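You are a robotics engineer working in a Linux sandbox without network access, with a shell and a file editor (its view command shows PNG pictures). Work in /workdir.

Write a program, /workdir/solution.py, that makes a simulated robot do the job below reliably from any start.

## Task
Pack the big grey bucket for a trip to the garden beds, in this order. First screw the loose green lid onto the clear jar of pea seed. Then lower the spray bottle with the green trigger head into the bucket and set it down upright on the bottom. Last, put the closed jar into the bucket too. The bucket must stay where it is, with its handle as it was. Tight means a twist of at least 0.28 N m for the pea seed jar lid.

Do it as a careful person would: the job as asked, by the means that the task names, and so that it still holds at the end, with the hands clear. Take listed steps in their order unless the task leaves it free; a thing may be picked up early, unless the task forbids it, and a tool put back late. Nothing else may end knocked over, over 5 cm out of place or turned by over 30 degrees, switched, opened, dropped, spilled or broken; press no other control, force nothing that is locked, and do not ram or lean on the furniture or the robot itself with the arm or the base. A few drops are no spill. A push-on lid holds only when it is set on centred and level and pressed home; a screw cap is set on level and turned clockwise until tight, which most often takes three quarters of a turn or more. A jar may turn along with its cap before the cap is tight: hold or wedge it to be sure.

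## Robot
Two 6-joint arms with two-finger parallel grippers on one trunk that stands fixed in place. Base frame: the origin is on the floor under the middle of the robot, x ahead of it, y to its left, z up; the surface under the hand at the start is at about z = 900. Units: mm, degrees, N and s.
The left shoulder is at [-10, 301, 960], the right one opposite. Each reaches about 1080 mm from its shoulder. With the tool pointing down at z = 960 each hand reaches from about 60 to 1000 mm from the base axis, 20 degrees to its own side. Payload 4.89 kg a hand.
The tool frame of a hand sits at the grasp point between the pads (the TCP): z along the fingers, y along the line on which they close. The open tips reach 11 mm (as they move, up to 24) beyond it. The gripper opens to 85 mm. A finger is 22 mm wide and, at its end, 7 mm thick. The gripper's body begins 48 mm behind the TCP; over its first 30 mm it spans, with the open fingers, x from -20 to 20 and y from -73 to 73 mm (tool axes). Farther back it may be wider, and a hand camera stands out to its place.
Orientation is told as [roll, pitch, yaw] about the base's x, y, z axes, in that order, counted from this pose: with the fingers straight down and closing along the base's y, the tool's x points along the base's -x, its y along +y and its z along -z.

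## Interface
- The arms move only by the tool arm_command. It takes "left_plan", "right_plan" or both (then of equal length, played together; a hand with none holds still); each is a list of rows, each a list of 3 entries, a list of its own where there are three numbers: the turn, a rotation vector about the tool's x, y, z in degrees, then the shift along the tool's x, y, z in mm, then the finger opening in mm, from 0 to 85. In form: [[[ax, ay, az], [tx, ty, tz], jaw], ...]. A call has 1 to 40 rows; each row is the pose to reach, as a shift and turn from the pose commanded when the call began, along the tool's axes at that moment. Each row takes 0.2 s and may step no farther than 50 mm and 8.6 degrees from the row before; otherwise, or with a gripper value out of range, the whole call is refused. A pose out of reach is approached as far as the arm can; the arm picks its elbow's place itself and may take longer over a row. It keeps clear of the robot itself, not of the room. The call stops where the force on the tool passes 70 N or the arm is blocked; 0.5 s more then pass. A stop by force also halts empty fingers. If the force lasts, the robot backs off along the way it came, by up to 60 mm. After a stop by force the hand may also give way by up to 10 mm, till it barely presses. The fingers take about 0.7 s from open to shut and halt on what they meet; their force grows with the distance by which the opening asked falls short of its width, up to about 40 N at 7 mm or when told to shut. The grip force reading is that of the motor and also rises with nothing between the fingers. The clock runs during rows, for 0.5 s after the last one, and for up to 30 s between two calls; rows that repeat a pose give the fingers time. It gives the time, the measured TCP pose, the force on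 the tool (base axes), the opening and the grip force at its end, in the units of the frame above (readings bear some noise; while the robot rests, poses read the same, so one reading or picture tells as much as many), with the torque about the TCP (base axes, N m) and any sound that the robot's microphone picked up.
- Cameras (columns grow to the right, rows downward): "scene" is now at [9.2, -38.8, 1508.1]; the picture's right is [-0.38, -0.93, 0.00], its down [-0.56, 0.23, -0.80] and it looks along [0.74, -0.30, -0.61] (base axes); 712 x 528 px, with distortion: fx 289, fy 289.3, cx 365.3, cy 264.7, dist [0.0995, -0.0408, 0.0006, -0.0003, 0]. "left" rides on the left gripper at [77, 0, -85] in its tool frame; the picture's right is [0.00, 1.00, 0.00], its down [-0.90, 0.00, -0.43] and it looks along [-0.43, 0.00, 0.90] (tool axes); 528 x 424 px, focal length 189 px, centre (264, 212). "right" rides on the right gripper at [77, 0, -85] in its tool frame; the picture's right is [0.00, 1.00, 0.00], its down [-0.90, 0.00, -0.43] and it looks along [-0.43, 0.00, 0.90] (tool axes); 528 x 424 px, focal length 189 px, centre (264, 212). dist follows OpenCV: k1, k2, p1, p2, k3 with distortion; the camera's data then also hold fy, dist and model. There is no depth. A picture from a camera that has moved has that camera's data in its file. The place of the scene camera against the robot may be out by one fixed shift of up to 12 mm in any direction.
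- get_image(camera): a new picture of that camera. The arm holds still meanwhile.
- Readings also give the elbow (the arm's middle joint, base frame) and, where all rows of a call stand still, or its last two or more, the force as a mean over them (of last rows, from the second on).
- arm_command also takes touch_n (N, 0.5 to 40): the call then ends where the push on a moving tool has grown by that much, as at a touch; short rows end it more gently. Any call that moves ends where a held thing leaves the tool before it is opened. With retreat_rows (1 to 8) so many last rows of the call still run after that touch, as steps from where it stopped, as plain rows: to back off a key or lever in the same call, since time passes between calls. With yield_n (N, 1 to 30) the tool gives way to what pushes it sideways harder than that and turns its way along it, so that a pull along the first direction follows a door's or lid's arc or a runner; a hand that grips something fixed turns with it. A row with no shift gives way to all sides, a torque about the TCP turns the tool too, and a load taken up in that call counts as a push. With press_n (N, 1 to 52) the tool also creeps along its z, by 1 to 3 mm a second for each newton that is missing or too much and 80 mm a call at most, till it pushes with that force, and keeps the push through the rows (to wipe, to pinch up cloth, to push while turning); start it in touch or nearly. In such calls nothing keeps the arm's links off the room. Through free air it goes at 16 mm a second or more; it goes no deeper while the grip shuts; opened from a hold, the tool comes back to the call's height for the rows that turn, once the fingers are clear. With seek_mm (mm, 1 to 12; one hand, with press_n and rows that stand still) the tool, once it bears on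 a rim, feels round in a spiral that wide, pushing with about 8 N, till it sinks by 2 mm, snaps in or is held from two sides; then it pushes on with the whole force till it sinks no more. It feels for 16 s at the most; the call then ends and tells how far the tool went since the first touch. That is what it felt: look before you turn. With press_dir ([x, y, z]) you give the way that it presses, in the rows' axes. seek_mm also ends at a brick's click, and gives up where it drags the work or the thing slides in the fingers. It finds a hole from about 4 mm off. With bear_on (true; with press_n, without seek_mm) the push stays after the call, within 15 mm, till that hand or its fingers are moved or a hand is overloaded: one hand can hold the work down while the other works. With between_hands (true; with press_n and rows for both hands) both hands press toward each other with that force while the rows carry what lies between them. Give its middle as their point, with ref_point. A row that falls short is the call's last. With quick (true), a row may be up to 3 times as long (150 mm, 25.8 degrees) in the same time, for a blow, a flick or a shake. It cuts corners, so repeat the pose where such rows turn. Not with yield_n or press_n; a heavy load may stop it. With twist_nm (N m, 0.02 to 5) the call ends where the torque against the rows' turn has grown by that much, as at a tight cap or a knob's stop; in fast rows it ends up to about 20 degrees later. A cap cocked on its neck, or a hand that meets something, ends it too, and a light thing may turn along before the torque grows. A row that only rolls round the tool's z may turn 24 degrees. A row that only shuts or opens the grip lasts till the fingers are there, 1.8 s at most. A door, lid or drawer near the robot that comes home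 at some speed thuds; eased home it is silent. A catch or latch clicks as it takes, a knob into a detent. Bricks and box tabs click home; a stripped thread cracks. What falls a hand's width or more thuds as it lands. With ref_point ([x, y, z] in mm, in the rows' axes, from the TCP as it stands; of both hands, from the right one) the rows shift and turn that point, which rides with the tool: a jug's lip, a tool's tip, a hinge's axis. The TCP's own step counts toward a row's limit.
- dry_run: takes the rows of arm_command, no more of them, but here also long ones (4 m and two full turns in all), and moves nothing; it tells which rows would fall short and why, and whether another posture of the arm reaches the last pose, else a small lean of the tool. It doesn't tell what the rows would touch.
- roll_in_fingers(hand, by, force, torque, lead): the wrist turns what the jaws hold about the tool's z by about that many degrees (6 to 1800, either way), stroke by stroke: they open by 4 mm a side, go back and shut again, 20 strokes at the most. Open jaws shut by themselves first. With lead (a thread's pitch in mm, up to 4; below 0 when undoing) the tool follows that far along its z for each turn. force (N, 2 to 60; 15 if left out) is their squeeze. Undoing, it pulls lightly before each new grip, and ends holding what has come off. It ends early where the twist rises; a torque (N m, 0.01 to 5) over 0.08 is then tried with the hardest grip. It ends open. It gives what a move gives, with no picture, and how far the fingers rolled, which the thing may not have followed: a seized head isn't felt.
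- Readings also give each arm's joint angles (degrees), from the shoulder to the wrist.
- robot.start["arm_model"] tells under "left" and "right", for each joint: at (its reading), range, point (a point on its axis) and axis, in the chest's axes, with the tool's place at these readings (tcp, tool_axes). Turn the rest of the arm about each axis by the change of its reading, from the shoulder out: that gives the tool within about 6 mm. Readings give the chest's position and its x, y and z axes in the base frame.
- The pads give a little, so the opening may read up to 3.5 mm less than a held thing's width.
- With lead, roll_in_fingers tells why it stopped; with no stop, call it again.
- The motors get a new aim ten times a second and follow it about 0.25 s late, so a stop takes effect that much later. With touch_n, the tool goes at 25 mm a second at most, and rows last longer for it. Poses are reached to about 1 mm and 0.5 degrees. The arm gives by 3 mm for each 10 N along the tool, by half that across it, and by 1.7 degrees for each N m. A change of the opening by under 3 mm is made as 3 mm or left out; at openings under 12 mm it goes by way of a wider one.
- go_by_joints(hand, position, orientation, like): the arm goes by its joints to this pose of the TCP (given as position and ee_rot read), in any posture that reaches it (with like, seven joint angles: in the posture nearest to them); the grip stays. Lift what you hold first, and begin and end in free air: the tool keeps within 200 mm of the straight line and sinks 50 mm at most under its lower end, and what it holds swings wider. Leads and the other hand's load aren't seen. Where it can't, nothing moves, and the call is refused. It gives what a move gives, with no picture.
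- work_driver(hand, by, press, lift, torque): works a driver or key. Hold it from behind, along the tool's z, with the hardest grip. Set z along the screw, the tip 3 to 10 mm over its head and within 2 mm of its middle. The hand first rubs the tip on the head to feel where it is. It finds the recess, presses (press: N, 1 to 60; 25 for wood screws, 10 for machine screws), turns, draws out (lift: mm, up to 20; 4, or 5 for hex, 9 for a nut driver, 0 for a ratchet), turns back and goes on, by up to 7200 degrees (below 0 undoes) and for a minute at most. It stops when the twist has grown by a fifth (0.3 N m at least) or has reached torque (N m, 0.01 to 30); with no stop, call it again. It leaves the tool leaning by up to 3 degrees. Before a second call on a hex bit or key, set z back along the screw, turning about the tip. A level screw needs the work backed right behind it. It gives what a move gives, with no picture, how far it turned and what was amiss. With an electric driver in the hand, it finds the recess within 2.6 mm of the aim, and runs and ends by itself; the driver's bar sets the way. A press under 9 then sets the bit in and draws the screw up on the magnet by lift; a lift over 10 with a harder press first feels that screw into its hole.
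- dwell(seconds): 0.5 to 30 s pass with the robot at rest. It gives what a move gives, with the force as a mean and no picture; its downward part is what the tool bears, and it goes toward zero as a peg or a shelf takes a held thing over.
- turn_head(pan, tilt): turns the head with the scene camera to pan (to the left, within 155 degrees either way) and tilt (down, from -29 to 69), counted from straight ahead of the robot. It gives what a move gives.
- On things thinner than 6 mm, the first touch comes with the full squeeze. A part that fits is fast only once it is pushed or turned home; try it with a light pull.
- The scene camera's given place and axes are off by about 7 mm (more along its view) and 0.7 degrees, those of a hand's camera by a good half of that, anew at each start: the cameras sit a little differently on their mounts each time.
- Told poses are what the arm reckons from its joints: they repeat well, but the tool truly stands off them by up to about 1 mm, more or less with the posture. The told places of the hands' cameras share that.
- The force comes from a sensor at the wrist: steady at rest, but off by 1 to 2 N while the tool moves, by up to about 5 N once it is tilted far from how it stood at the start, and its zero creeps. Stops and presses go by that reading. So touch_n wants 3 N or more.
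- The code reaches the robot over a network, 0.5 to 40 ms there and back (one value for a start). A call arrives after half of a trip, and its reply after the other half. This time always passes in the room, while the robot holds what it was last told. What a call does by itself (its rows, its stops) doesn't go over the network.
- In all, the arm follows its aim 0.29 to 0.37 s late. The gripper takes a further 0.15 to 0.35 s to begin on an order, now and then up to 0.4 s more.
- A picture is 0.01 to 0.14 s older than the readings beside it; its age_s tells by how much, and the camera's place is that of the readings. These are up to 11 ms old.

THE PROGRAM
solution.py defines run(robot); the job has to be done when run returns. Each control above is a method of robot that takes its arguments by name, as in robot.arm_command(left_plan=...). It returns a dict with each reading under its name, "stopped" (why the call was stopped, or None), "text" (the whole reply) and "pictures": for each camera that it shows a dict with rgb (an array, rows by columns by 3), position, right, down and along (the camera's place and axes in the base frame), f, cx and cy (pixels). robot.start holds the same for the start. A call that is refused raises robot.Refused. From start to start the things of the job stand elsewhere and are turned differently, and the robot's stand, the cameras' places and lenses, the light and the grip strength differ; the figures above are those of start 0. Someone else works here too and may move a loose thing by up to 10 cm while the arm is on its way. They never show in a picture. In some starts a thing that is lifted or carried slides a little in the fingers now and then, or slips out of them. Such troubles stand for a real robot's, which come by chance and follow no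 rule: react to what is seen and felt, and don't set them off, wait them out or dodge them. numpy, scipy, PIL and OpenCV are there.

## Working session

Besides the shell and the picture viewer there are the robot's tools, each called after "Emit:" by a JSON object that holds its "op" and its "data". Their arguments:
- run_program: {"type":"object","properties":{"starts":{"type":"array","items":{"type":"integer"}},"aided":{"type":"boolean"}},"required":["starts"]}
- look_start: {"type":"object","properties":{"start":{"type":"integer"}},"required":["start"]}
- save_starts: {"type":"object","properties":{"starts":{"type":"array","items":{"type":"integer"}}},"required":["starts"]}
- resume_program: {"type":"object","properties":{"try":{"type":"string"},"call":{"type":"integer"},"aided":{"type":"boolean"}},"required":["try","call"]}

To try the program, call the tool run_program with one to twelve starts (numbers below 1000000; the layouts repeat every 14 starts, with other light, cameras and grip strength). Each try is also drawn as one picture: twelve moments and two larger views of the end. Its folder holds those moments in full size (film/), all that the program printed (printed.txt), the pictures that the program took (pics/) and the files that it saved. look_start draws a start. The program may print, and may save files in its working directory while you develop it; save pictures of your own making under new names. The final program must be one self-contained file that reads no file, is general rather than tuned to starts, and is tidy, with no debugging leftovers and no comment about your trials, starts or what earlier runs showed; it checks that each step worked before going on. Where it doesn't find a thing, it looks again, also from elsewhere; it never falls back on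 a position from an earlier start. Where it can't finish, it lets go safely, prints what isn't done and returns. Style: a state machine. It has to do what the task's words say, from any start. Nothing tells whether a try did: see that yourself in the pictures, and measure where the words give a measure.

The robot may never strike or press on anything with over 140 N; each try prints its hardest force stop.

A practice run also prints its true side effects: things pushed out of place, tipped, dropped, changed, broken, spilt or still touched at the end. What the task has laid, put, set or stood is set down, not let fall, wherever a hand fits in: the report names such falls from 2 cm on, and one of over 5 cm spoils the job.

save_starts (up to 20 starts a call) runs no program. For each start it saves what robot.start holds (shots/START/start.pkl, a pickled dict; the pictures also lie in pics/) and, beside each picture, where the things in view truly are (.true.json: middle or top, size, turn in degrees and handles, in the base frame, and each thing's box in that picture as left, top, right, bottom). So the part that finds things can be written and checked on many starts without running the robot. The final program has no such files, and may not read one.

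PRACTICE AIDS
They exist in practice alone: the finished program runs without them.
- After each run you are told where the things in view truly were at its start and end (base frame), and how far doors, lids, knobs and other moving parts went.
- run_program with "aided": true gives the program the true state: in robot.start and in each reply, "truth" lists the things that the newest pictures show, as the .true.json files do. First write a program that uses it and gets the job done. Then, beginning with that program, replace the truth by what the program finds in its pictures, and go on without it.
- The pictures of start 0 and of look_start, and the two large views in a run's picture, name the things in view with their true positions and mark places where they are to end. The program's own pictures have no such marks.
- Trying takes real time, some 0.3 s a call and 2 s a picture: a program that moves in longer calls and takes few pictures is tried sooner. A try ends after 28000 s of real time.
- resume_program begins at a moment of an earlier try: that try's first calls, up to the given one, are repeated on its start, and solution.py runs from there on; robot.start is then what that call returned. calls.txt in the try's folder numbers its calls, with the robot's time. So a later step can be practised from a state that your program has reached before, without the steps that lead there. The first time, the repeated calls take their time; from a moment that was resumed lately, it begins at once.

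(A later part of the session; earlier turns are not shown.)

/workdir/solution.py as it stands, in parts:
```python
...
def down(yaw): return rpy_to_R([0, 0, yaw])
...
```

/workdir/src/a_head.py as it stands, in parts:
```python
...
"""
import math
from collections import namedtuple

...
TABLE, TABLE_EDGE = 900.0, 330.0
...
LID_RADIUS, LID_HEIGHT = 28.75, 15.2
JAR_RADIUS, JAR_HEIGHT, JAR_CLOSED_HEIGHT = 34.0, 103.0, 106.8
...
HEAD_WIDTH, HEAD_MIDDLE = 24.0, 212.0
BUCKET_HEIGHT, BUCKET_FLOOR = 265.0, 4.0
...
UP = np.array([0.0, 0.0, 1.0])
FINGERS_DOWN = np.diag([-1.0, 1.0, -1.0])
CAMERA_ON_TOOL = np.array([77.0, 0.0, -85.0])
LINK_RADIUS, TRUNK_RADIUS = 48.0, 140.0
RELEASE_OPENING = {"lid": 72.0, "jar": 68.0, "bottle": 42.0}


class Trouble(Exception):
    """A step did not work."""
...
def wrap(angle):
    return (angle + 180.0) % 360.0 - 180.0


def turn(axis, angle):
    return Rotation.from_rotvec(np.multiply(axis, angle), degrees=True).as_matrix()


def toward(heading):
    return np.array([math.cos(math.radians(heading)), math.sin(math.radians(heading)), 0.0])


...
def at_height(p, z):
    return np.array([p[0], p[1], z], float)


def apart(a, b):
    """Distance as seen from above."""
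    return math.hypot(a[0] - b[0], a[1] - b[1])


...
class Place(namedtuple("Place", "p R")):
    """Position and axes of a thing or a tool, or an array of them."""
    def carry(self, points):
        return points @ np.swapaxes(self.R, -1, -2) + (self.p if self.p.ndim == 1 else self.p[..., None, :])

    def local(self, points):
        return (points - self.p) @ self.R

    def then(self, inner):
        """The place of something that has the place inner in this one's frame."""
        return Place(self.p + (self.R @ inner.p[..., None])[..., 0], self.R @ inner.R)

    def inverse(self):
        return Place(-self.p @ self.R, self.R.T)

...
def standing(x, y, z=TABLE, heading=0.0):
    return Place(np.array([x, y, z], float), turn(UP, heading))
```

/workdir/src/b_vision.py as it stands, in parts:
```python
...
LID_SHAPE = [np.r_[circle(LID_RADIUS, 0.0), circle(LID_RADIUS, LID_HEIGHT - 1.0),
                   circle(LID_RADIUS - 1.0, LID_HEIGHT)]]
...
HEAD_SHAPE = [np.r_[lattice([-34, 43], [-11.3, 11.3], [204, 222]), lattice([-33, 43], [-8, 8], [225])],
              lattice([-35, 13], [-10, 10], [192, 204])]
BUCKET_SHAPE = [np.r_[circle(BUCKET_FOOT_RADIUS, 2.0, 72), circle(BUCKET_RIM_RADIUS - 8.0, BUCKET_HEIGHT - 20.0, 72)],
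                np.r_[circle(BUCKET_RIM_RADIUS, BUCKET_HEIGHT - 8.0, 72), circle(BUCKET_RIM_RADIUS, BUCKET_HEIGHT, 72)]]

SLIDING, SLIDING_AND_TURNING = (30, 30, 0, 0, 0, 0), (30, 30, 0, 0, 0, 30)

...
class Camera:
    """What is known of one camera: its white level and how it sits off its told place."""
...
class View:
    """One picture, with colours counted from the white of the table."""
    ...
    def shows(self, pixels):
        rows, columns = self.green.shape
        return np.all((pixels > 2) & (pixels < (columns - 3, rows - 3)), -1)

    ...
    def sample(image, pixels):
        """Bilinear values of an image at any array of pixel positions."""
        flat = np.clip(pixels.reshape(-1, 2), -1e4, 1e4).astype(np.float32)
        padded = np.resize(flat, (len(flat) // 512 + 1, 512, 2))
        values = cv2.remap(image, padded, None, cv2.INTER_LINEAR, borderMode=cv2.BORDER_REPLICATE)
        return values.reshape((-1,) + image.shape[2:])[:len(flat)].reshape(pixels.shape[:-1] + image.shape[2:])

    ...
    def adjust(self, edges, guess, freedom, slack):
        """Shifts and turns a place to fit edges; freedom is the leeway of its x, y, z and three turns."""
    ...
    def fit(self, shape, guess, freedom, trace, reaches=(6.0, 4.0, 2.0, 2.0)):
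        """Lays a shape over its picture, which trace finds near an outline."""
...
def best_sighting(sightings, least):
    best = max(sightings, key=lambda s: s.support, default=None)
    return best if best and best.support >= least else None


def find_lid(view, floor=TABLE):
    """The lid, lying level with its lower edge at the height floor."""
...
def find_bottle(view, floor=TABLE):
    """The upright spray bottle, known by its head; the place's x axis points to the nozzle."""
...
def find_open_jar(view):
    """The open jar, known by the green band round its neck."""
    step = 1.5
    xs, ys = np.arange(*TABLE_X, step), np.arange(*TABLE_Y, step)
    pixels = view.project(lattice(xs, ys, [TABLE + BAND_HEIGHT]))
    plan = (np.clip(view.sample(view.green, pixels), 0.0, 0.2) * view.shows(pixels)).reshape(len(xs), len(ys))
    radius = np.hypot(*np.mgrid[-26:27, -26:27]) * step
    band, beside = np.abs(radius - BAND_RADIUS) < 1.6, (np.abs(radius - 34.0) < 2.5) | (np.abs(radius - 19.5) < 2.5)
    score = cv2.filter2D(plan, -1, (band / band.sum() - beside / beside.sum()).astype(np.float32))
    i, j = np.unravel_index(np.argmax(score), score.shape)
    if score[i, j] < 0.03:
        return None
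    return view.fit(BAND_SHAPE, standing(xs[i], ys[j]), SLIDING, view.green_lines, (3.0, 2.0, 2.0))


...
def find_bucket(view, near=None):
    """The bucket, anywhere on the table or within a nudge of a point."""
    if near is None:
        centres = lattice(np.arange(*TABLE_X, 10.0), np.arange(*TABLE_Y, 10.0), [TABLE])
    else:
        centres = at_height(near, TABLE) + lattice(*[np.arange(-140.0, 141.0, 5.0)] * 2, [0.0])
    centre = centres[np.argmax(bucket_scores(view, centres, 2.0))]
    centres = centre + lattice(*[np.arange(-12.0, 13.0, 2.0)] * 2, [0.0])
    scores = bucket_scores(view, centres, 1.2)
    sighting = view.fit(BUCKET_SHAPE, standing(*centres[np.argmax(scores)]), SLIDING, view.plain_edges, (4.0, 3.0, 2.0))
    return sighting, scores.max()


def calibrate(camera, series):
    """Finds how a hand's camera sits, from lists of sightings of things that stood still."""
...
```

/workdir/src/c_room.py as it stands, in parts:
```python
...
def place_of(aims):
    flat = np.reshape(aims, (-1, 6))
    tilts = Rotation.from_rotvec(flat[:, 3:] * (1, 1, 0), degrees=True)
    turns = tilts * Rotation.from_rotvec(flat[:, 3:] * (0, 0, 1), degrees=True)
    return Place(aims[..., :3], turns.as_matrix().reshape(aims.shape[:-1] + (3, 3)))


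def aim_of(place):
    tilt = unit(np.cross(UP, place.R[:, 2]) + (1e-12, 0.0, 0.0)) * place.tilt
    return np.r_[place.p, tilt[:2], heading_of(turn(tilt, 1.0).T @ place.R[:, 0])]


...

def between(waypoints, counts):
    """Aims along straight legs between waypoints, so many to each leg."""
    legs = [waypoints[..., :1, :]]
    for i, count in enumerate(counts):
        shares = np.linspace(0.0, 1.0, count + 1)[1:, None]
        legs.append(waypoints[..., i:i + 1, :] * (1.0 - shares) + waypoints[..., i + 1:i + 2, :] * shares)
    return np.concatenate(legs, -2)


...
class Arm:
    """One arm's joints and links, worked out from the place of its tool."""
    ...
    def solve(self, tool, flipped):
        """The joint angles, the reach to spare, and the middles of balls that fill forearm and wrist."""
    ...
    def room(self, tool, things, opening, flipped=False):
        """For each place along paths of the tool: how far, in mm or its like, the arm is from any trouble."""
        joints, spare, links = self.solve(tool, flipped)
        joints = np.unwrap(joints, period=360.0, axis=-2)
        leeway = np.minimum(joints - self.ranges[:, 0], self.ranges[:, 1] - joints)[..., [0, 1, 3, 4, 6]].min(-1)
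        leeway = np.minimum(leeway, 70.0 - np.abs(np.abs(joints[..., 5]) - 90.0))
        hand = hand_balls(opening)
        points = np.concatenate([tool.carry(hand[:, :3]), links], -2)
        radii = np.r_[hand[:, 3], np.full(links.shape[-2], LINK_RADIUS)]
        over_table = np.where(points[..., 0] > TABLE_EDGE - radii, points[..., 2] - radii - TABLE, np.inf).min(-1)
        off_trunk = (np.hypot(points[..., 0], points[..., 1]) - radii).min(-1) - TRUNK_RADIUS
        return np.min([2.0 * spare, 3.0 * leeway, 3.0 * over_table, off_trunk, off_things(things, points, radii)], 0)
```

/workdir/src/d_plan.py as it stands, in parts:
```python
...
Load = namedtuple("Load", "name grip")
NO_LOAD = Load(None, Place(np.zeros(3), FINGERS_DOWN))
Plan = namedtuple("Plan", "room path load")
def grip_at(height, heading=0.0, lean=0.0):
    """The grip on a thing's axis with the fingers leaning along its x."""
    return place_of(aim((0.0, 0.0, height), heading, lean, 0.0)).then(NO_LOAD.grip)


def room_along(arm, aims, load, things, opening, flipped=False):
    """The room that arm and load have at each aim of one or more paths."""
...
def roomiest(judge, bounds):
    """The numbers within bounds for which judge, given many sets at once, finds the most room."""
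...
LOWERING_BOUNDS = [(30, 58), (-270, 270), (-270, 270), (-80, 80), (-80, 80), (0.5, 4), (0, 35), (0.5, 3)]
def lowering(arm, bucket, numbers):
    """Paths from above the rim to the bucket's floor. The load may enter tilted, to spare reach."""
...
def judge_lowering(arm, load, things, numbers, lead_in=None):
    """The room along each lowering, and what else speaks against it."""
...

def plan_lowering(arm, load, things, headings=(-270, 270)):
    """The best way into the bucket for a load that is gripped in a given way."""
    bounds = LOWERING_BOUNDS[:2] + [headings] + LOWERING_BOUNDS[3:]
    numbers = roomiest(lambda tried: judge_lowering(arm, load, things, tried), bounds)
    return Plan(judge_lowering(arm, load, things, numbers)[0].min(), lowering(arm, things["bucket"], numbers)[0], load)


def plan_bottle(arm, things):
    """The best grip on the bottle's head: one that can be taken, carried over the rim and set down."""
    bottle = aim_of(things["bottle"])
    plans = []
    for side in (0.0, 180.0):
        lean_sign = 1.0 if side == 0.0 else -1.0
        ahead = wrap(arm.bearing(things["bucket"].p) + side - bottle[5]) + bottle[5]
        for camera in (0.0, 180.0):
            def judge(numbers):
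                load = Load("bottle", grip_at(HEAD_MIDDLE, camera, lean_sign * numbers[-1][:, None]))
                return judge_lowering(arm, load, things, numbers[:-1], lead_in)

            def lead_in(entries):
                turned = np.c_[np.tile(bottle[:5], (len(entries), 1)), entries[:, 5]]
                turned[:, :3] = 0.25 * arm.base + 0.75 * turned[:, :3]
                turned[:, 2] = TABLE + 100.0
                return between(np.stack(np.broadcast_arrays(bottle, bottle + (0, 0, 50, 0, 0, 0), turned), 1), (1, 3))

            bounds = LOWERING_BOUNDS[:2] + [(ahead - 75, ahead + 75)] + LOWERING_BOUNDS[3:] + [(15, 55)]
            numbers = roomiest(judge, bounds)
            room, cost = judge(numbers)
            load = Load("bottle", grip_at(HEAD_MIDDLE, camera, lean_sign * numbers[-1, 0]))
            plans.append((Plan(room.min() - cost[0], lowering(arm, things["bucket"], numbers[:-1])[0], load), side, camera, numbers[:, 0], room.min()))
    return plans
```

```bash
cd /workdir && python3 - <<'E'
s=open('src/d_plan.py').read()
i=s.index('def plan_bottle')
s=s[:i]+'''def plan_head_grip(arm, things, side, camera):
    """The best lean for a grip on the bottle's head from behind (side 0) or from the nozzle (side 180)."""
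    bottle = aim_of(things["bottle"])
    ahead = bottle[5] + wrap(arm.bearing(things["bucket"].p) + side - bottle[5])

    def load_for(lean):
        return Load("bottle", grip_at(HEAD_MIDDLE, camera, -lean if side else lean))

    def lead_in(entries):
        turned = np.tile(aim(at_height(0.25 * arm.base + 0.75 * bottle[:3], TABLE + 100.0), 0.0), (len(entries), 1))
        turned[:, 5] = entries[:, 5]
        return between(np.stack(np.broadcast_arrays(bottle, raised(bottle, 50.0), turned), 1), (1, 3))

    def judge(numbers):
        return judge_lowering(arm, load_for(numbers[-1][:, None]), things, numbers[:-1], lead_in)

    best = roomiest(judge, LOWERING_BOUNDS[:2] + [(ahead - 75, ahead + 75)] + LOWERING_BOUNDS[3:] + [(15, 55)])
    room, cost = judge(best)
    return Plan(room.min() - cost[0], lowering(arm, things["bucket"], best[:-1])[0], load_for(best[-1, 0]))


def plan_travel(arm, start, goal, load, things, opening, flipped):
    """The shortest roomy route between two aims: straight, or up, across and down."""
    routes = []
    for heading in start[5] + wrap(goal[5] - start[5]) + np.array([0.0, -360.0, 360.0]):
        end = np.r_[goal[:5], heading]
        for level, pull in itertools.product((0, 1050, 1130, 1200, 1270, 1340), (0.0, 0.15, 0.3)):
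            over = np.array([start, end])
            over[:, :2] += pull * (arm.base[:2] - over[:, :2])
            over[:, 2] = np.maximum(over[:, 2], level or over[:, 2].max())
            routes.append([start, over[0], over[1], end])
        routes.append([start, start, end, end])
    routes = np.array(routes)
    room = room_along(arm, between(routes, (8, 24, 8)), load, things, opening, flipped)
    wanted = np.minimum(ROOMY, np.minimum(room[:, :1] + 2.0 * np.arange(41), room[:, -1:] + 2.0 * np.arange(41)[::-1]))
    length = np.linalg.norm(np.diff(routes, axis=1) * (1, 1, 1, 3, 3, 2), axis=2).sum(1)
    best = np.argmin(length + 100.0 * (wanted - room).max(1))
    return Plan((room[best] - min(room[best, 0] - 2.0 * TIGHT, 0.0))[1:].min() if room[best, -1] > 0 else room[best, -1],
                routes[best], load)
'''
s=s.replace('''def plan_lowering(arm, load, things, headings=(-270, 270)):
    """The best way into the bucket for a load that is gripped in a given way."""
    bounds = LOWERING_BOUNDS[:2] + [headings] + LOWERING_BOUNDS[3:]
    numbers = roomiest(lambda tried: judge_lowering(arm, load, things, tried), bounds)
    return Plan(judge_lowering(arm, load, things, numbers)[0].min(), lowering(arm, things["bucket"], numbers)[0], load)
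''','''def plan_lowering(arm, load, things, like=None):
    """The best way into the bucket for a gripped load, if asked with a heading like a given one."""
    headings = (-270, 270) if like is None else (like - 20, like + 20)
    best = roomiest(lambda numbers: judge_lowering(arm, load, things, numbers),
                    LOWERING_BOUNDS[:2] + [headings] + LOWERING_BOUNDS[3:])
    return Plan(judge_lowering(arm, load, things, best)[0].min(), lowering(arm, things["bucket"], best)[0], load)
''')
open('src/d_plan.py','w').write(s)
s=open('src/c_room.py').read()
s=s.replace('''def between(''','''def raised(aims, by):
    return aims + (0.0, 0.0, by, 0.0, 0.0, 0.0)


def between(''').replace("np.min([2.0 * spare,","np.min([1.5 * (spare - 8.0),")
open('src/c_room.py','w').write(s)
s=open('src/a_head.py').read()
s=s.replace("import math\n","import itertools\nimport math\n").replace("LINK_RADIUS, TRUNK_RADIUS = 48.0, 140.0\n","LINK_RADIUS, TRUNK_RADIUS = 48.0, 140.0\nROOMY, TIGHT = 30.0, 3.0                                 # the room that is wished for, and the least that will do\n")
open('src/a_head.py','w').write(s)

s=open('src/b_vision.py').read()
s=s.replace('''    sighting = view.fit(BUCKET_SHAPE, standing(*centres[np.argmax(scores)]), SLIDING, view.plain_edges, (4.0, 3.0, 2.0))
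    return sighting, scores.max()
''','''    if scores.max() < 0.65:
        return None
    guess = standing(*centres[np.argmax(scores)])
    return best_sighting([view.fit(BUCKET_SHAPE, guess, SLIDING, view.plain_edges, (4.0, 3.0, 2.0))], 0.45)


def find_in_hand(view, tool, shape, grip):
    """The grip on a held shape as the hand's camera sees it; the thing may have slid between the pads."""
    view = copy.copy(view)
    view.told = tool.inverse().then(view.told)
    held = grip.inverse()
    slide = view.fit([held.carry(part) for part in shape], standing(0, 0, 0), BETWEEN_PADS, view.green_edges,
                     (24.0, 16.0, 10.0, 6.0, 3.0, 2.0, 2.0))
    return slide._replace(place=slide.place.then(held).inverse())
''').replace('''SLIDING, SLIDING_AND_TURNING = (30, 30, 0, 0, 0, 0), (30, 30, 0, 0, 0, 30)''','''SLIDING, SLIDING_AND_TURNING, BETWEEN_PADS = (30, 30, 0, 0, 0, 0), (30, 30, 0, 0, 0, 30), (15, 1, 15, 0, 5, 0)''')
open('src/b_vision.py','w').write(s)
s=open('src/a_head.py').read()
s=s.replace("import itertools\n","import copy\nimport itertools\n")
open('src/a_head.py','w').write(s)
E
cat > src/e_hand.py <<'E'


# ---------------------------------------------------------------------------------------------
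# Moving
# ---------------------------------------------------------------------------------------------
def vantage(target, heading, lean, distance):
    """The aim of an empty hand whose camera sees a target from a distance, clear of the fingers."""
    sight = turn(UP, heading) @ turn((0, 1, 0), -lean - 15.0) @ -UP
    axes = place_of(aim(target, heading, lean)).R @ FINGERS_DOWN
    return aim(target - distance * sight - axes @ CAMERA_ON_TOOL, heading, lean)


class Hand:
    """One arm with its gripper and camera. Both hands share the readings and the places of the things."""

    def __init__(self, robot, side, readings, things):
        self.robot, self.side, self.readings, self.things = robot, side, readings, things
        self.arm, self.camera = Arm(robot.start, side), Camera(robot.start["pictures"][side])
        self.load, self.flipped, self.opening = NO_LOAD, False, 85.0

    def reading(self, name):
        return np.asarray(self.readings[f"{self.side}_{name}"], float)

    @property
    def tool(self):
        axes = Rotation.from_euler("xyz", self.reading("ee_rot"), degrees=True).as_matrix() @ FINGERS_DOWN
        return Place(self.reading("position"), axes)

    @property
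    def aim(self):
        return aim_of(self.tool.then(self.load.grip.inverse()))

    @property
    def gap(self):
        return float(self.reading("finger_gap"))

    def room(self, aims, load=None, flipped=None):
        return room_along(self.arm, np.asarray(aims), load or self.load, self.things, max(self.gap, self.opening),
                          self.flipped if flipped is None else flipped)

    def look(self):
        reply = self.robot.get_image(camera=self.side)
        self.readings.update(reply)
        return View(reply["pictures"][self.side], self.camera)

    def command(self, turns, shifts, **options):
        """Plays rows and tells why they were stopped, if they were."""
        rows = [[list(map(float, w)), list(map(float, d)), self.opening] for w, d in zip(turns, shifts)]
        self.readings.update(self.robot.arm_command(**{f"{self.side}_plan": rows}, **options))
        return self.readings["stopped"]

    def set_fingers(self, opening):
        self.opening = float(opening)
        self.command(np.zeros((3, 3)), np.zeros((3, 3)))

    def follow(self, waypoints, step=30.0, **options):
        """Goes through waypoints by steps of so many mm, and tells why it was stopped, if it was."""
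        here, waypoints = self.aim, np.array(waypoints, float)
        waypoints[:, 5] -= 360.0 * round((waypoints[0, 5] - here[5]) / 360.0)
        waypoints = np.r_[[here], waypoints]
        legs = np.diff(waypoints, axis=0)
        turns = np.linalg.norm(legs[:, 3:5], axis=1) + np.abs(legs[:, 5])
        shifts = np.linalg.norm(legs[:, :3], axis=1) + np.radians(turns) * np.linalg.norm(self.load.grip.p)
        counts = np.ceil(np.maximum(shifts / step, turns / 5.0) + 1e-6).astype(int)
        tools = place_of(between(waypoints, counts)[1:]).then(self.load.grip)
        for first in range(0, len(tools.p), 28):
            rows = np.minimum(np.arange(first, first + 28), len(tools.p) - 1)[:len(tools.p) - first + 1]
            relative = self.tool.inverse().then(Place(tools.p[rows], tools.R[rows]))
            if self.command(Rotation.from_matrix(relative.R).as_rotvec(degrees=True), relative.p, **options):
                return self.readings["stopped"]
            if np.linalg.norm(self.tool.p - tools.p[rows[-1]]) > 8.0:
                raise Trouble(f"the {self.side} arm fell short of its path")
        return None

    def move(self, *waypoints, **options):
        stopped = self.follow(waypoints, **options)
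        if stopped:
            raise Trouble(f"the {self.side} arm was stopped: {stopped}")

    def travel(self, *goals):
        """Goes round the things to the first of the goals that has room, else to the roomiest."""
        plans = []
        for goal in goals:
            if self.room([goal])[0] > TIGHT:
                plans.append(plan_travel(self.arm, self.aim, goal, self.load, self.things,
                                         max(self.gap, self.opening), self.flipped))
                if plans[-1].room > ROOMY / 2:
                    break
        plan = max(plans, key=lambda p: p.room, default=None)
        if plan is None or plan.room < TIGHT:
            raise Trouble(f"the {self.side} arm has no clear way to go")
        for before, waypoint in zip(plan.path, plan.path[1:]):
            if np.abs(waypoint - before).max() > 0.01:
                self.move(before, waypoint, step=25.0 if self.load.name else 40.0)

    def change_posture(self, goal, flipped):
        """Turns the wrist over, high above the table."""
        tool = place_of(goal).then(NO_LOAD.grip)
        angles = Rotation.from_matrix(tool.R @ FINGERS_DOWN).as_euler("xyz", degrees=True)
        self.readings.update(self.robot.go_by_joints(hand=self.side, position=tool.p.tolist(), orientation=angles.tolist(),
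                                                     like=self.arm.solve(tool, flipped)[0].tolist()))
        self.flipped = bool(self.reading("joint angles")[5] < 0.0)
        if self.flipped != flipped:
            raise Trouble(f"the {self.side} wrist did not turn over")

    def park(self):
        if self.flipped:
            self.travel(WRIST_TURNED)
            self.change_posture(PARKED[self.side], False)
        else:
            self.travel(PARKED[self.side])


PARKED = {"left": aim((400.0, 420.0, 1330.0), 0.0), "right": aim((400.0, -450.0, 1330.0), 0.0)}
WRIST_TURNED = aim((540.0, -330.0, 1350.0), 205.0, 89.0, 25.0)
E
cat > src/f_job.py <<'E'


# ---------------------------------------------------------------------------------------------
# The job
# ---------------------------------------------------------------------------------------------
GRIP_WIDTH = {"lid": 57.0, "jar": 57.0, "bottle": 23.0}
HELD_SHAPE = {"lid": LID_SHAPE, "bottle": HEAD_SHAPE,
              "jar": [part + (JAR_CLOSED_HEIGHT - LID_HEIGHT) * UP for part in LID_SHAPE]}
LID_SEATED, TIGHT_TWIST = TABLE + 94.5, 0.38


class Job:
    """The state machine. Each state is a method that returns the name of the next."""

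    def __init__(self, robot):
        self.robot, self.readings, self.things = robot, dict(robot.start), {}
        self.left, self.right = (Hand(robot, side, self.readings, self.things) for side in ("left", "right"))
        self.scene = Camera(robot.start["pictures"]["scene"])
        self.closed, self.plan, self.carrier = False, None, None

    # ----- finding the things -----
    def find(self, name, view, floor=TABLE):
        if name == "bucket":
            return find_bucket(view, self.things["bucket"].p if "bucket" in self.things else None)
        if name == "bottle":
            return find_bottle(view, floor)
        if name == "lid":
            return find_lid(view, floor)
        if not self.closed:
            return find_open_jar(view)
        lid = find_lid(view, floor + JAR_CLOSED_HEIGHT - LID_HEIGHT)
        return lid and lid._replace(place=standing(*lid.place.p[:2], floor))

    def search(self, names):
        """Looks over the table with the head's camera."""
        for pan, tilt in ((-10, 38), (-30, 42), (15, 45)):
            self.robot.turn_head(pan=pan, tilt=tilt)
            view = View(self.robot.get_image(camera="scene")["pictures"]["scene"], self.scene)
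            for name in names:
                sighting = name not in self.things and self.find(name, view)
                if sighting:
                    self.things[name] = sighting.place
            if all(name in self.things for name in names):
                return
        raise Trouble("not found: " + ", ".join(name for name in names if name not in self.things))

    def vantages(self, hand, name, turned):
        place = self.things[name]
        height, leans, distance = {"lid": (8, (0, 15), 200), "jar": (95, (0, 15), 200),
                                   "bottle": (HEAD_MIDDLE, (20, 35), 190), "bucket": (BUCKET_HEIGHT, (30, 45), 310)}[name]
        return [vantage(place.p + height * UP, hand.arm.bearing(place.p) + turned + aside, lean, distance + farther)
                for farther in (0, 70) for aside in (0, 25, -25) for lean in leans]

    def locate(self, hand, name, turned=0.0):
        """Measures a thing from close by with a hand's camera, following it if it was moved."""
        for aside in (0.0, 0.0, 30.0, -30.0):
            expected = self.things[name]
            hand.travel(*self.vantages(hand, name, turned + aside))
            sighting = self.find(name, hand.look(), expected.p[2])
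            if sighting:
                self.things[name] = sighting.place
                if apart(sighting.place.p, expected.p) < 40.0:
                    return sighting
        raise Trouble(f"the {name} is not to be seen")

    # ----- handling -----
    def take(self, hand, load, opening):
        """Grips a standing thing. False if it had to be measured anew."""
        name = load.name
        tool = self.things[name].then(load.grip)
        back = 60.0 * tool.R[:, 2]
        hand.travel(aim_of(Place(tool.p - back, tool.R @ FINGERS_DOWN)))
        hand.set_fingers(opening)
        sighting = self.find(name, hand.look())
        if not sighting:
            raise Trouble(f"the {name} is no longer under the hand")
        moved = apart(sighting.place.p, self.things[name].p)
        self.things[name] = sighting.place
        if moved > 10.0:
            raise Trouble(f"the {name} has been moved")
        tool = sighting.place.then(load.grip)
        goal = aim_of(Place(tool.p, tool.R @ FINGERS_DOWN))
        hand.move(goal - np.r_[back / 2, 0, 0, 0], goal, step=5.0, touch_n=8.0)
        hand.set_fingers(0.0)
        if abs(hand.gap - GRIP_WIDTH[name]) > 4.0:
            raise Trouble(f"the fingers missed the {name}")
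        hand.load = load
        self.check_load(hand)
        hand.move(raised(hand.aim, 30.0), step=8.0)
        self.check_load(hand)

    def check_load(self, hand, view=None):
        """Makes sure that a hand still has its load, and notes how the load sits in the fingers."""
        name, grip = hand.load
        if abs(hand.gap - GRIP_WIDTH[name]) > 6.0:
            raise Trouble(f"the {name} slipped out of the fingers")
        view = view or hand.look()
        sighting = find_in_hand(view, hand.tool, HELD_SHAPE[name], grip)
        NOTE("in hand", name, hand, sighting)
        if name == "lid" and sighting.support > 0.5:
            hand.load = Load(name, sighting.place)

    def stow(self, hand):
        """Carries the load to the bucket, stands it on the floor and withdraws."""
        name = hand.load.name
        hand.travel(self.plan.path[0])
        view = hand.look()
        self.check_load(hand, view)
        NOTE("bucket", self.find("bucket", view))
        path = self.plan.path
        hand.move(*path[:-1], step=5.0, touch_n=10.0)
        if not hand.follow([raised(path[-1], -15.0)], step=2.0, touch_n=4.0):
            raise Trouble(f"the {name} did not meet the bucket's floor")
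        NOTE("touch", hand.aim, hand.reading("wrist_force"))
        self.things[name] = standing(*hand.aim[:2], TABLE + BUCKET_FLOOR, hand.aim[5])
        hand.set_fingers(RELEASE_OPENING[name])
        hand.move(*path[-2::-1], step=12.0)
        hand.load = NO_LOAD

    # ----- states -----
    def survey(self):
        self.left.park()
        self.right.park()
        self.search(("bucket", "bottle", "jar", "lid"))
        return "calibrate_cameras"

    def calibrate_cameras(self):
        for hand in (self.right, self.left):
            sightings = [self.locate(hand, "jar", turned) for turned in (0.0, 100.0, -100.0)]
            calibrate(hand.camera, [sightings])
            last = sightings[-1]
            self.things["jar"] = last.view.adjust(last.edges, last.place, SLIDING, 4.0)
            if hand is self.right:
                self.locate(hand, "bucket")
                self.locate(hand, "bottle")
                hand.park()
        return "take_lid"

    def take_lid(self):
        hand = self.left
        self.locate(hand, "lid")
        loads = [Load("lid", grip_at(21.0 + 2.5, heading)) for heading in (0, -20, 20, -40, 40, -60, 60, -80, 80)]
        above = aim_of(self.things["lid"]) + np.outer((10, 40, 70), (0, 0, 1, 0, 0, 0))
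        self.take(hand, max(loads, key=lambda load: min(hand.room(above, load).min(), 20.0)), 78.0)
        hand.move(raised(hand.aim, 70.0), step=15.0)
        return "hold_jar"

    def hold_jar(self):
        hand = self.right
        jar = self.things.pop("jar")

        def approach(heading):
            return np.array([aim(at_height(jar.p - back * toward(heading), TABLE + up), heading + 180.0, 89.0, heading)
                             for back, up in ((100, 150), (70, 59), (0, 59))])

        heading = max((30, 40, 20, 50, 10, 60, 0, 70, 80),
                      key=lambda h: min(hand.room(raised(between(approach(h), (3, 3)), 10.0), flipped=True).min(), 35.0))
        self.things["jar"] = jar
        hand.change_posture(WRIST_TURNED, True)
        hand.travel(approach(heading)[0])
        sighting = self.find("jar", hand.look())
        if not sighting:
            raise Trouble("the jar is no longer in front of the hand")
        moved = apart(sighting.place.p, jar.p)
        jar = self.things["jar"] = sighting.place
        if moved > 15.0:
            raise Trouble("the jar has been moved")
        hand.move(approach(heading)[1], step=20.0)
        hand.move(approach(heading)[2], step=5.0, touch_n=6.0)
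        hand.set_fingers(0.0)
        if abs(hand.gap - 2.0 * JAR_RADIUS) > 4.0:
            raise Trouble("the fingers missed the jar")
        return "seat_lid"

    def stroke(self):
        """The headings between which the left hand can turn the lid clockwise without meeting anything."""
        hand, jar = self.left, self.things["jar"]
        above = aim(at_height(jar.p, LID_SEATED), hand.aim[5])
        wrist = hand.arm.solve(place_of(above).then(hand.load.grip), False)[0][6]
        headings = above[5] - wrist + np.arange(165.0, -166.0, -5.0)
        tools = place_of(aim(above[:3], headings[:, None])).then(hand.load.grip)
        others = {name: self.things[name] for name in ("bucket", "bottle")}
        clear = hand.arm.room(tools, others, hand.gap)[:, 0] > 12.0
        runs = [list(group) for free, group in itertools.groupby(zip(clear, headings), key=lambda pair: pair[0]) if free]
        longest = max(runs, key=len, default=[])
        if len(longest) < 6:
            raise Trouble("there is no room to turn the lid")
        return longest[0][1], longest[-1][1]

    def seat_lid(self):
        hand = self.left
        heading = self.stroke()[0]
        hand.travel(aim(at_height(self.things["jar"].p, LID_SEATED + 55.0), heading))
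        view = hand.look()
        self.check_load(hand, view)
        sighting = self.find("jar", view)
        if not sighting:
            raise Trouble("the jar is not under the lid")
        self.things["jar"] = sighting.place
        seat = aim(at_height(sighting.place.p, LID_SEATED), heading)
        hand.move(raised(seat, 20.0), step=10.0)
        self.check_load(hand)
        hand.move(raised(seat, 15.0), step=10.0)
        touched = hand.follow([raised(seat, -8.0)], step=2.0, touch_n=4.0)
        NOTE("seat", touched, hand.aim, hand.reading("wrist_force"))
        if not touched or hand.aim[2] > LID_SEATED + 4.0:
            raise Trouble("the lid did not go over the jar's neck")
        return "screw_lid"

    def screw_lid(self):
        hand = self.left
        first, last = self.stroke()
        rest, height, turned, used = hand.reading("wrist_torque")[2], hand.tool.p[2], 0.0, 0.0
        while turned < 900.0:
            twist = rest - hand.reading("wrist_torque")[2]
            NOTE("twist", turned, twist, hand.aim[2], hand.tool.p[2] - height, self.right.reading("wrist_torque")[2])
            if twist > TIGHT_TWIST:
                break
            if used > first - last - 10.0:
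                hand.set_fingers(RELEASE_OPENING["lid"])
                here = hand.aim
                hand.move(here, here + (0, 0, 0, 0, 0, used))
                hand.set_fingers(0.0)
                used = 0.0
            before, tool = hand.aim, hand.tool
            axis, count = -UP @ tool.R, int(min(first - last - used, 90.0) // 5.0)
            hand.command(np.outer(5.0 * np.arange(1, count + 1), axis), np.zeros((count, 3)),
                         ref_point=tool.local(before[:3]).tolist(), press_dir=axis.tolist(), press_n=6.0,
                         twist_nm=float(np.clip(TIGHT_TWIST + 0.04 - twist, 0.1, TIGHT_TWIST)))
            step = wrap(before[5] - hand.aim[5])
            turned, used = turned + step, used + step
        self.closed = True
        return "leave_jar"

    def leave_jar(self):
        self.left.set_fingers(RELEASE_OPENING["lid"])
        self.left.move(raised(self.left.aim, 60.0), step=15.0)
        self.left.load = NO_LOAD
        del self.things["lid"]
        self.left.park()
        hand = self.right
        hand.set_fingers(85.0)
        back = hand.aim - np.r_[at_height(70.0 * hand.tool.R[:, 2], 0.0), 0, 0, 0]
        hand.move(back, raised(back, 100.0), step=15.0)
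        hand.park()
        return "take_bottle"

    def take_bottle(self):
        hand = self.carrier = self.right
        self.locate(hand, "bucket")
        self.locate(hand, "bottle")
        bottle = self.things["bottle"]
        across = wrap(2.0 * (bottle.heading + 90.0 - hand.arm.bearing(bottle.p))) / 2.0
        self.locate(hand, "bottle", np.clip(across, -55.0, 55.0))
        self.plan = max((plan_head_grip(hand.arm, self.things, side, camera) for side in (0, 180) for camera in (0, 180)),
                        key=lambda plan: plan.room)
        NOTE("plan", self.plan.room, self.plan.path[0], aim_of(Place(self.plan.load.grip.p, self.plan.load.grip.R @ FINGERS_DOWN)))
        self.take(hand, self.plan.load, 60.0)
        return "stow_bottle"

    def stow_bottle(self):
        self.stow(self.right)
        self.right.set_fingers(85.0)
        self.locate(self.right, "bottle")
        return "take_jar"

    def take_jar(self):
        load = Load("jar", grip_at(104.0))
        plans = {hand: plan_lowering(hand.arm, load, self.things) for hand in (self.right, self.left)}
        hand = self.carrier = max(plans, key=lambda h: plans[h].room + (2.0 if h is self.right else 0.0))
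        self.plan = plans[hand]
        NOTE("plan", hand.side, self.plan.room, self.plan.path[0])
        if hand is self.left:
            self.right.park()
        self.locate(hand, "jar")
        jar = self.things["jar"]
        bearing = hand.arm.bearing(jar.p)
        heading = max(bearing + np.array([0, 30, -30, 60, -60, 90, -90]),
                      key=lambda h: min(hand.room(between(np.array([aim(jar.p, h), aim(jar.p + 90.0 * UP, h)]), (3,)), load).min(), ROOMY))
        self.take(hand, Load("jar", grip_at(104.0, heading)), 78.0)
        hand.load = load
        return "stow_jar"

    def stow_jar(self):
        self.stow(self.carrier)
        self.carrier.set_fingers(85.0)
        view = self.carrier.look()
        NOTE("end", self.find("jar", view, TABLE + BUCKET_FLOOR), self.find("bottle", view, TABLE + BUCKET_FLOOR))
        self.carrier.park()
        return "done"

    def run(self):
        state = "survey"
        while state != "done":
            NOTE("state", state, self)
            state = getattr(self, state)()
        NOTE("state", state, self)


def run(robot):
    Job(robot).run()
E
cat > dev/tail.py <<'E'


# ===== development harness =====
import pickle, traceback
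np.set_printoptions(suppress=True, linewidth=220, precision=1)
_NAMES = {'pea seed jar': 'jar', 'pea seed jar lid': 'lid', 'plant mister': 'bottle', 'bucket': 'bucket'}
class _Spy:
    def __init__(s, robot):
        s._r = robot; s.start = robot.start; s.Refused = robot.Refused; s.truth = {}; s.shots = []; s.n = 0; s.state = ''; s.job = None; s.last = dict(robot.start)
        s._take(robot.start)
    def _take(s, rep):
        s.last.update(rep); s.fresh = set()
        for t in rep.get('truth') or []:
            if isinstance(t, dict) and t.get('yaw') is not None and t['name'] in _NAMES: s.truth[_NAMES[t['name']]] = t; s.fresh.add(_NAMES[t['name']])
    def __getattr__(s, name):
        f = getattr(s._r, name)
        def g(**kw):
            rep = f(**kw); s.n += 1; s._take(rep)
            if name == 'get_image':
                pic = dict(rep['pictures'][kw['camera']]); j = s.job
                hand = {'left': j.left, 'right': j.right}.get(kw['camera'])
                cam = hand.camera if hand else j.scene
                pic.update(cam=kw['camera'], state=s.state, n=s.n, truth={k: s.truth[k] for k in s.fresh}, offset=cam.offset.copy(), white=cam.white.copy(),
                           things={k: tuple(v) for k, v in j.things.items()}, readings={k: v for k, v in s.last.items() if k.startswith(('left_', 'right_'))},
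                           load=hand and (hand.load.name, tuple(hand.load.grip)))
                s.shots.append(pic)
            else:
                known = ('time_s','left_','right_','chest','head pan','left joints','right joints')
                extra = [l[:200] for l in rep['text'].split('\n') if l.strip() and not l.startswith(known)]
                if extra: print('   #%d' % s.n, name, extra)
            return rep
        return g
def _true(name):
    t = _S.truth.get(name)
    if not t: return None
    c = np.array(t['centre'], float); h = t['yaw']
    if name == 'bottle': h = wrap(h + 180); c = c - 10 * toward(h)
    return np.r_[c[:2], t['foot_top_z'][0], h, t['tilt']]
def _fmt(x):
    if isinstance(x, Sighting): return f'<{aim_of(x.place)} sup {x.support:.2f}>'
    if isinstance(x, (float, np.floating)): return f'{x:.2f}'
    if isinstance(x, str): return x[:60]
    return str(x)
def NOTE(tag, *a):
    if tag == 'state':
        _S.state = a[0]
        print(f'== {a[0]} #{_S.n} t={_S.last.get("time_s")}')
    elif tag == 'in hand':
        name, hand, s = a
        seen = aim_of(hand.tool.then(s.place.inverse()))
        print(f'   [{len(_S.shots)-1}] in hand {name} gap {hand.gap} believed {hand.aim} seen {seen} sup {s.support:.2f} true {_true(name)}')
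    else: print('  ', tag, *map(_fmt, a))
_find = Job.find
def _spied_find(self, name, view, *a, **k):
    s = _find(self, name, view, *a, **k); t = _true(name)
    if s is None: print(f'   [{len(_S.shots)-1}] {name} NOT FOUND true {t}')
    else: print(f'   [{len(_S.shots)-1}] {name} {np.r_[s.place.p[:2], s.place.heading]} sup {s.support:.2f}', '' if t is None else f'err {np.r_[s.place.p[:2] - t[:2], wrap(s.place.heading - t[3]) if name == "bottle" else 0]}')
    return s
Job.find = _spied_find
def run(robot):
    global _S
    _S = _Spy(robot); job = _S.job = Job(_S)
    try: job.run()
    except Exception: print(traceback.format_exc()[-900:])
    pickle.dump(_S.shots, open('shots.pkl', 'wb'))
E
cat > dev/build.sh <<'E'
#!/bin/bash
cd /workdir; if [ "$1" = dev ]; then cat src/*.py dev/tail.py > solution.py; else cat src/*.py > solution.py; fi; python3 -c "import ast;ast.parse(open('/workdir/solution.py').read())"; wc -l solution.py
E
chmod +x dev/build.sh; dev/build.sh dev
python3 - <<'E'
s=open('/workdir/src/b_vision.py').read()
s=s.replace('''    plan = (np.clip(view.sample(view.green, pixels), 0.0, 0.2) * view.shows(pixels)).reshape(len(xs), len(ys))
''','''    plan = (np.clip(view.sample(view.green, pixels), 0.0, 0.2) * view.shows(pixels)).reshape(len(xs), len(ys))
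''')
E
```

```text
1183 solution.py
```

Emit:
{"op": "run_program", "data": {"starts": [3], "aided": true}}

```text
start 3: the program ran to its end; ended at 22 s after 14 calls; force stops 0; side effects: none; picture: runs/009_start3/film.png
truly, at the start (base frame, mm): pea seed jar middle [530.0, -154.0, 951.0], turned -130.0 degrees; plant mister middle [683.0, -319.0, 1012.0], turned -76.0 degrees; bucket middle [768.0, -79.0, 1032.0], turned 14.0 degrees; plant mister trigger middle [676.0, -289.0, 1078.0], turned to -0.0 degrees (shut 0.0, open 20.0)
truly, at the end (base frame, mm): pea seed jar middle [530.0, -154.0, 951.0], turned -130.0 degrees; plant mister middle [683.0, -319.0, 1012.0], turned -76.0 degrees; bucket middle [768.0, -79.0, 1032.0], turned 14.0 degrees; pea seed jar lid middle [600.0, 180.0, 907.0], turned -90.0 degrees; ball of twine middle [811.0, 241.0, 935.0], turned -90.0 degrees
truly, parts that move: plant mister trigger turns from 0 (shut) to 20 (open) degrees: -0 at the start, -0 to -0 on the way, -0 at the end; bucket handle turns from 93 (shut) to -93 (open) degrees: 93 at the start, 93 to 93 on the way, 93 at the end
== survey #0 t=0.0
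   [0] bucket [768.6 -64.3   0. ] sup 0.85 err [ 0.6 14.7  0. ]
   [0] bottle [ 695.9 -317.9  102.7] sup 0.79 err [10.5 10.8 -1.3]
   [0] jar [531.  167.5   0. ] sup 0.00 err [  1.  321.5   0. ]
   [0] lid [609.9 198.7   0. ] sup 0.98 
== calibrate_cameras #4 t=6.7
   [1] jar NOT FOUND true [ 530. -154.  900. -130.    0.]
   [2] jar NOT FOUND true [ 530. -154.  900. -130.    0.]
   [3] jar NOT FOUND true [ 530. -154.  900. -130.    0.]
   [4] jar NOT FOUND true [ 530. -154.  900. -130.    0.]
Traceback (most recent call last):
  File "solution.py", line 1181, in run
    try: job.run()
         ~~~~~~~^^
  File "solution.py", line 1113, in run
    state = getattr(self, state)()
  File "solution.py", line 946, in calibrate_cameras
    sightings = [self.locate(hand, "jar", turned) for turned in (0.0, 100.0, -100.0)]
                 ~~~~~~~~~~~^^^^^^^^^^^^^^^^^^^^^
  File "solution.py", line 881, in locate
    raise Trouble(f"the {name} is not to be seen")
<run_path>.Trouble: the jar is not to be seen
```

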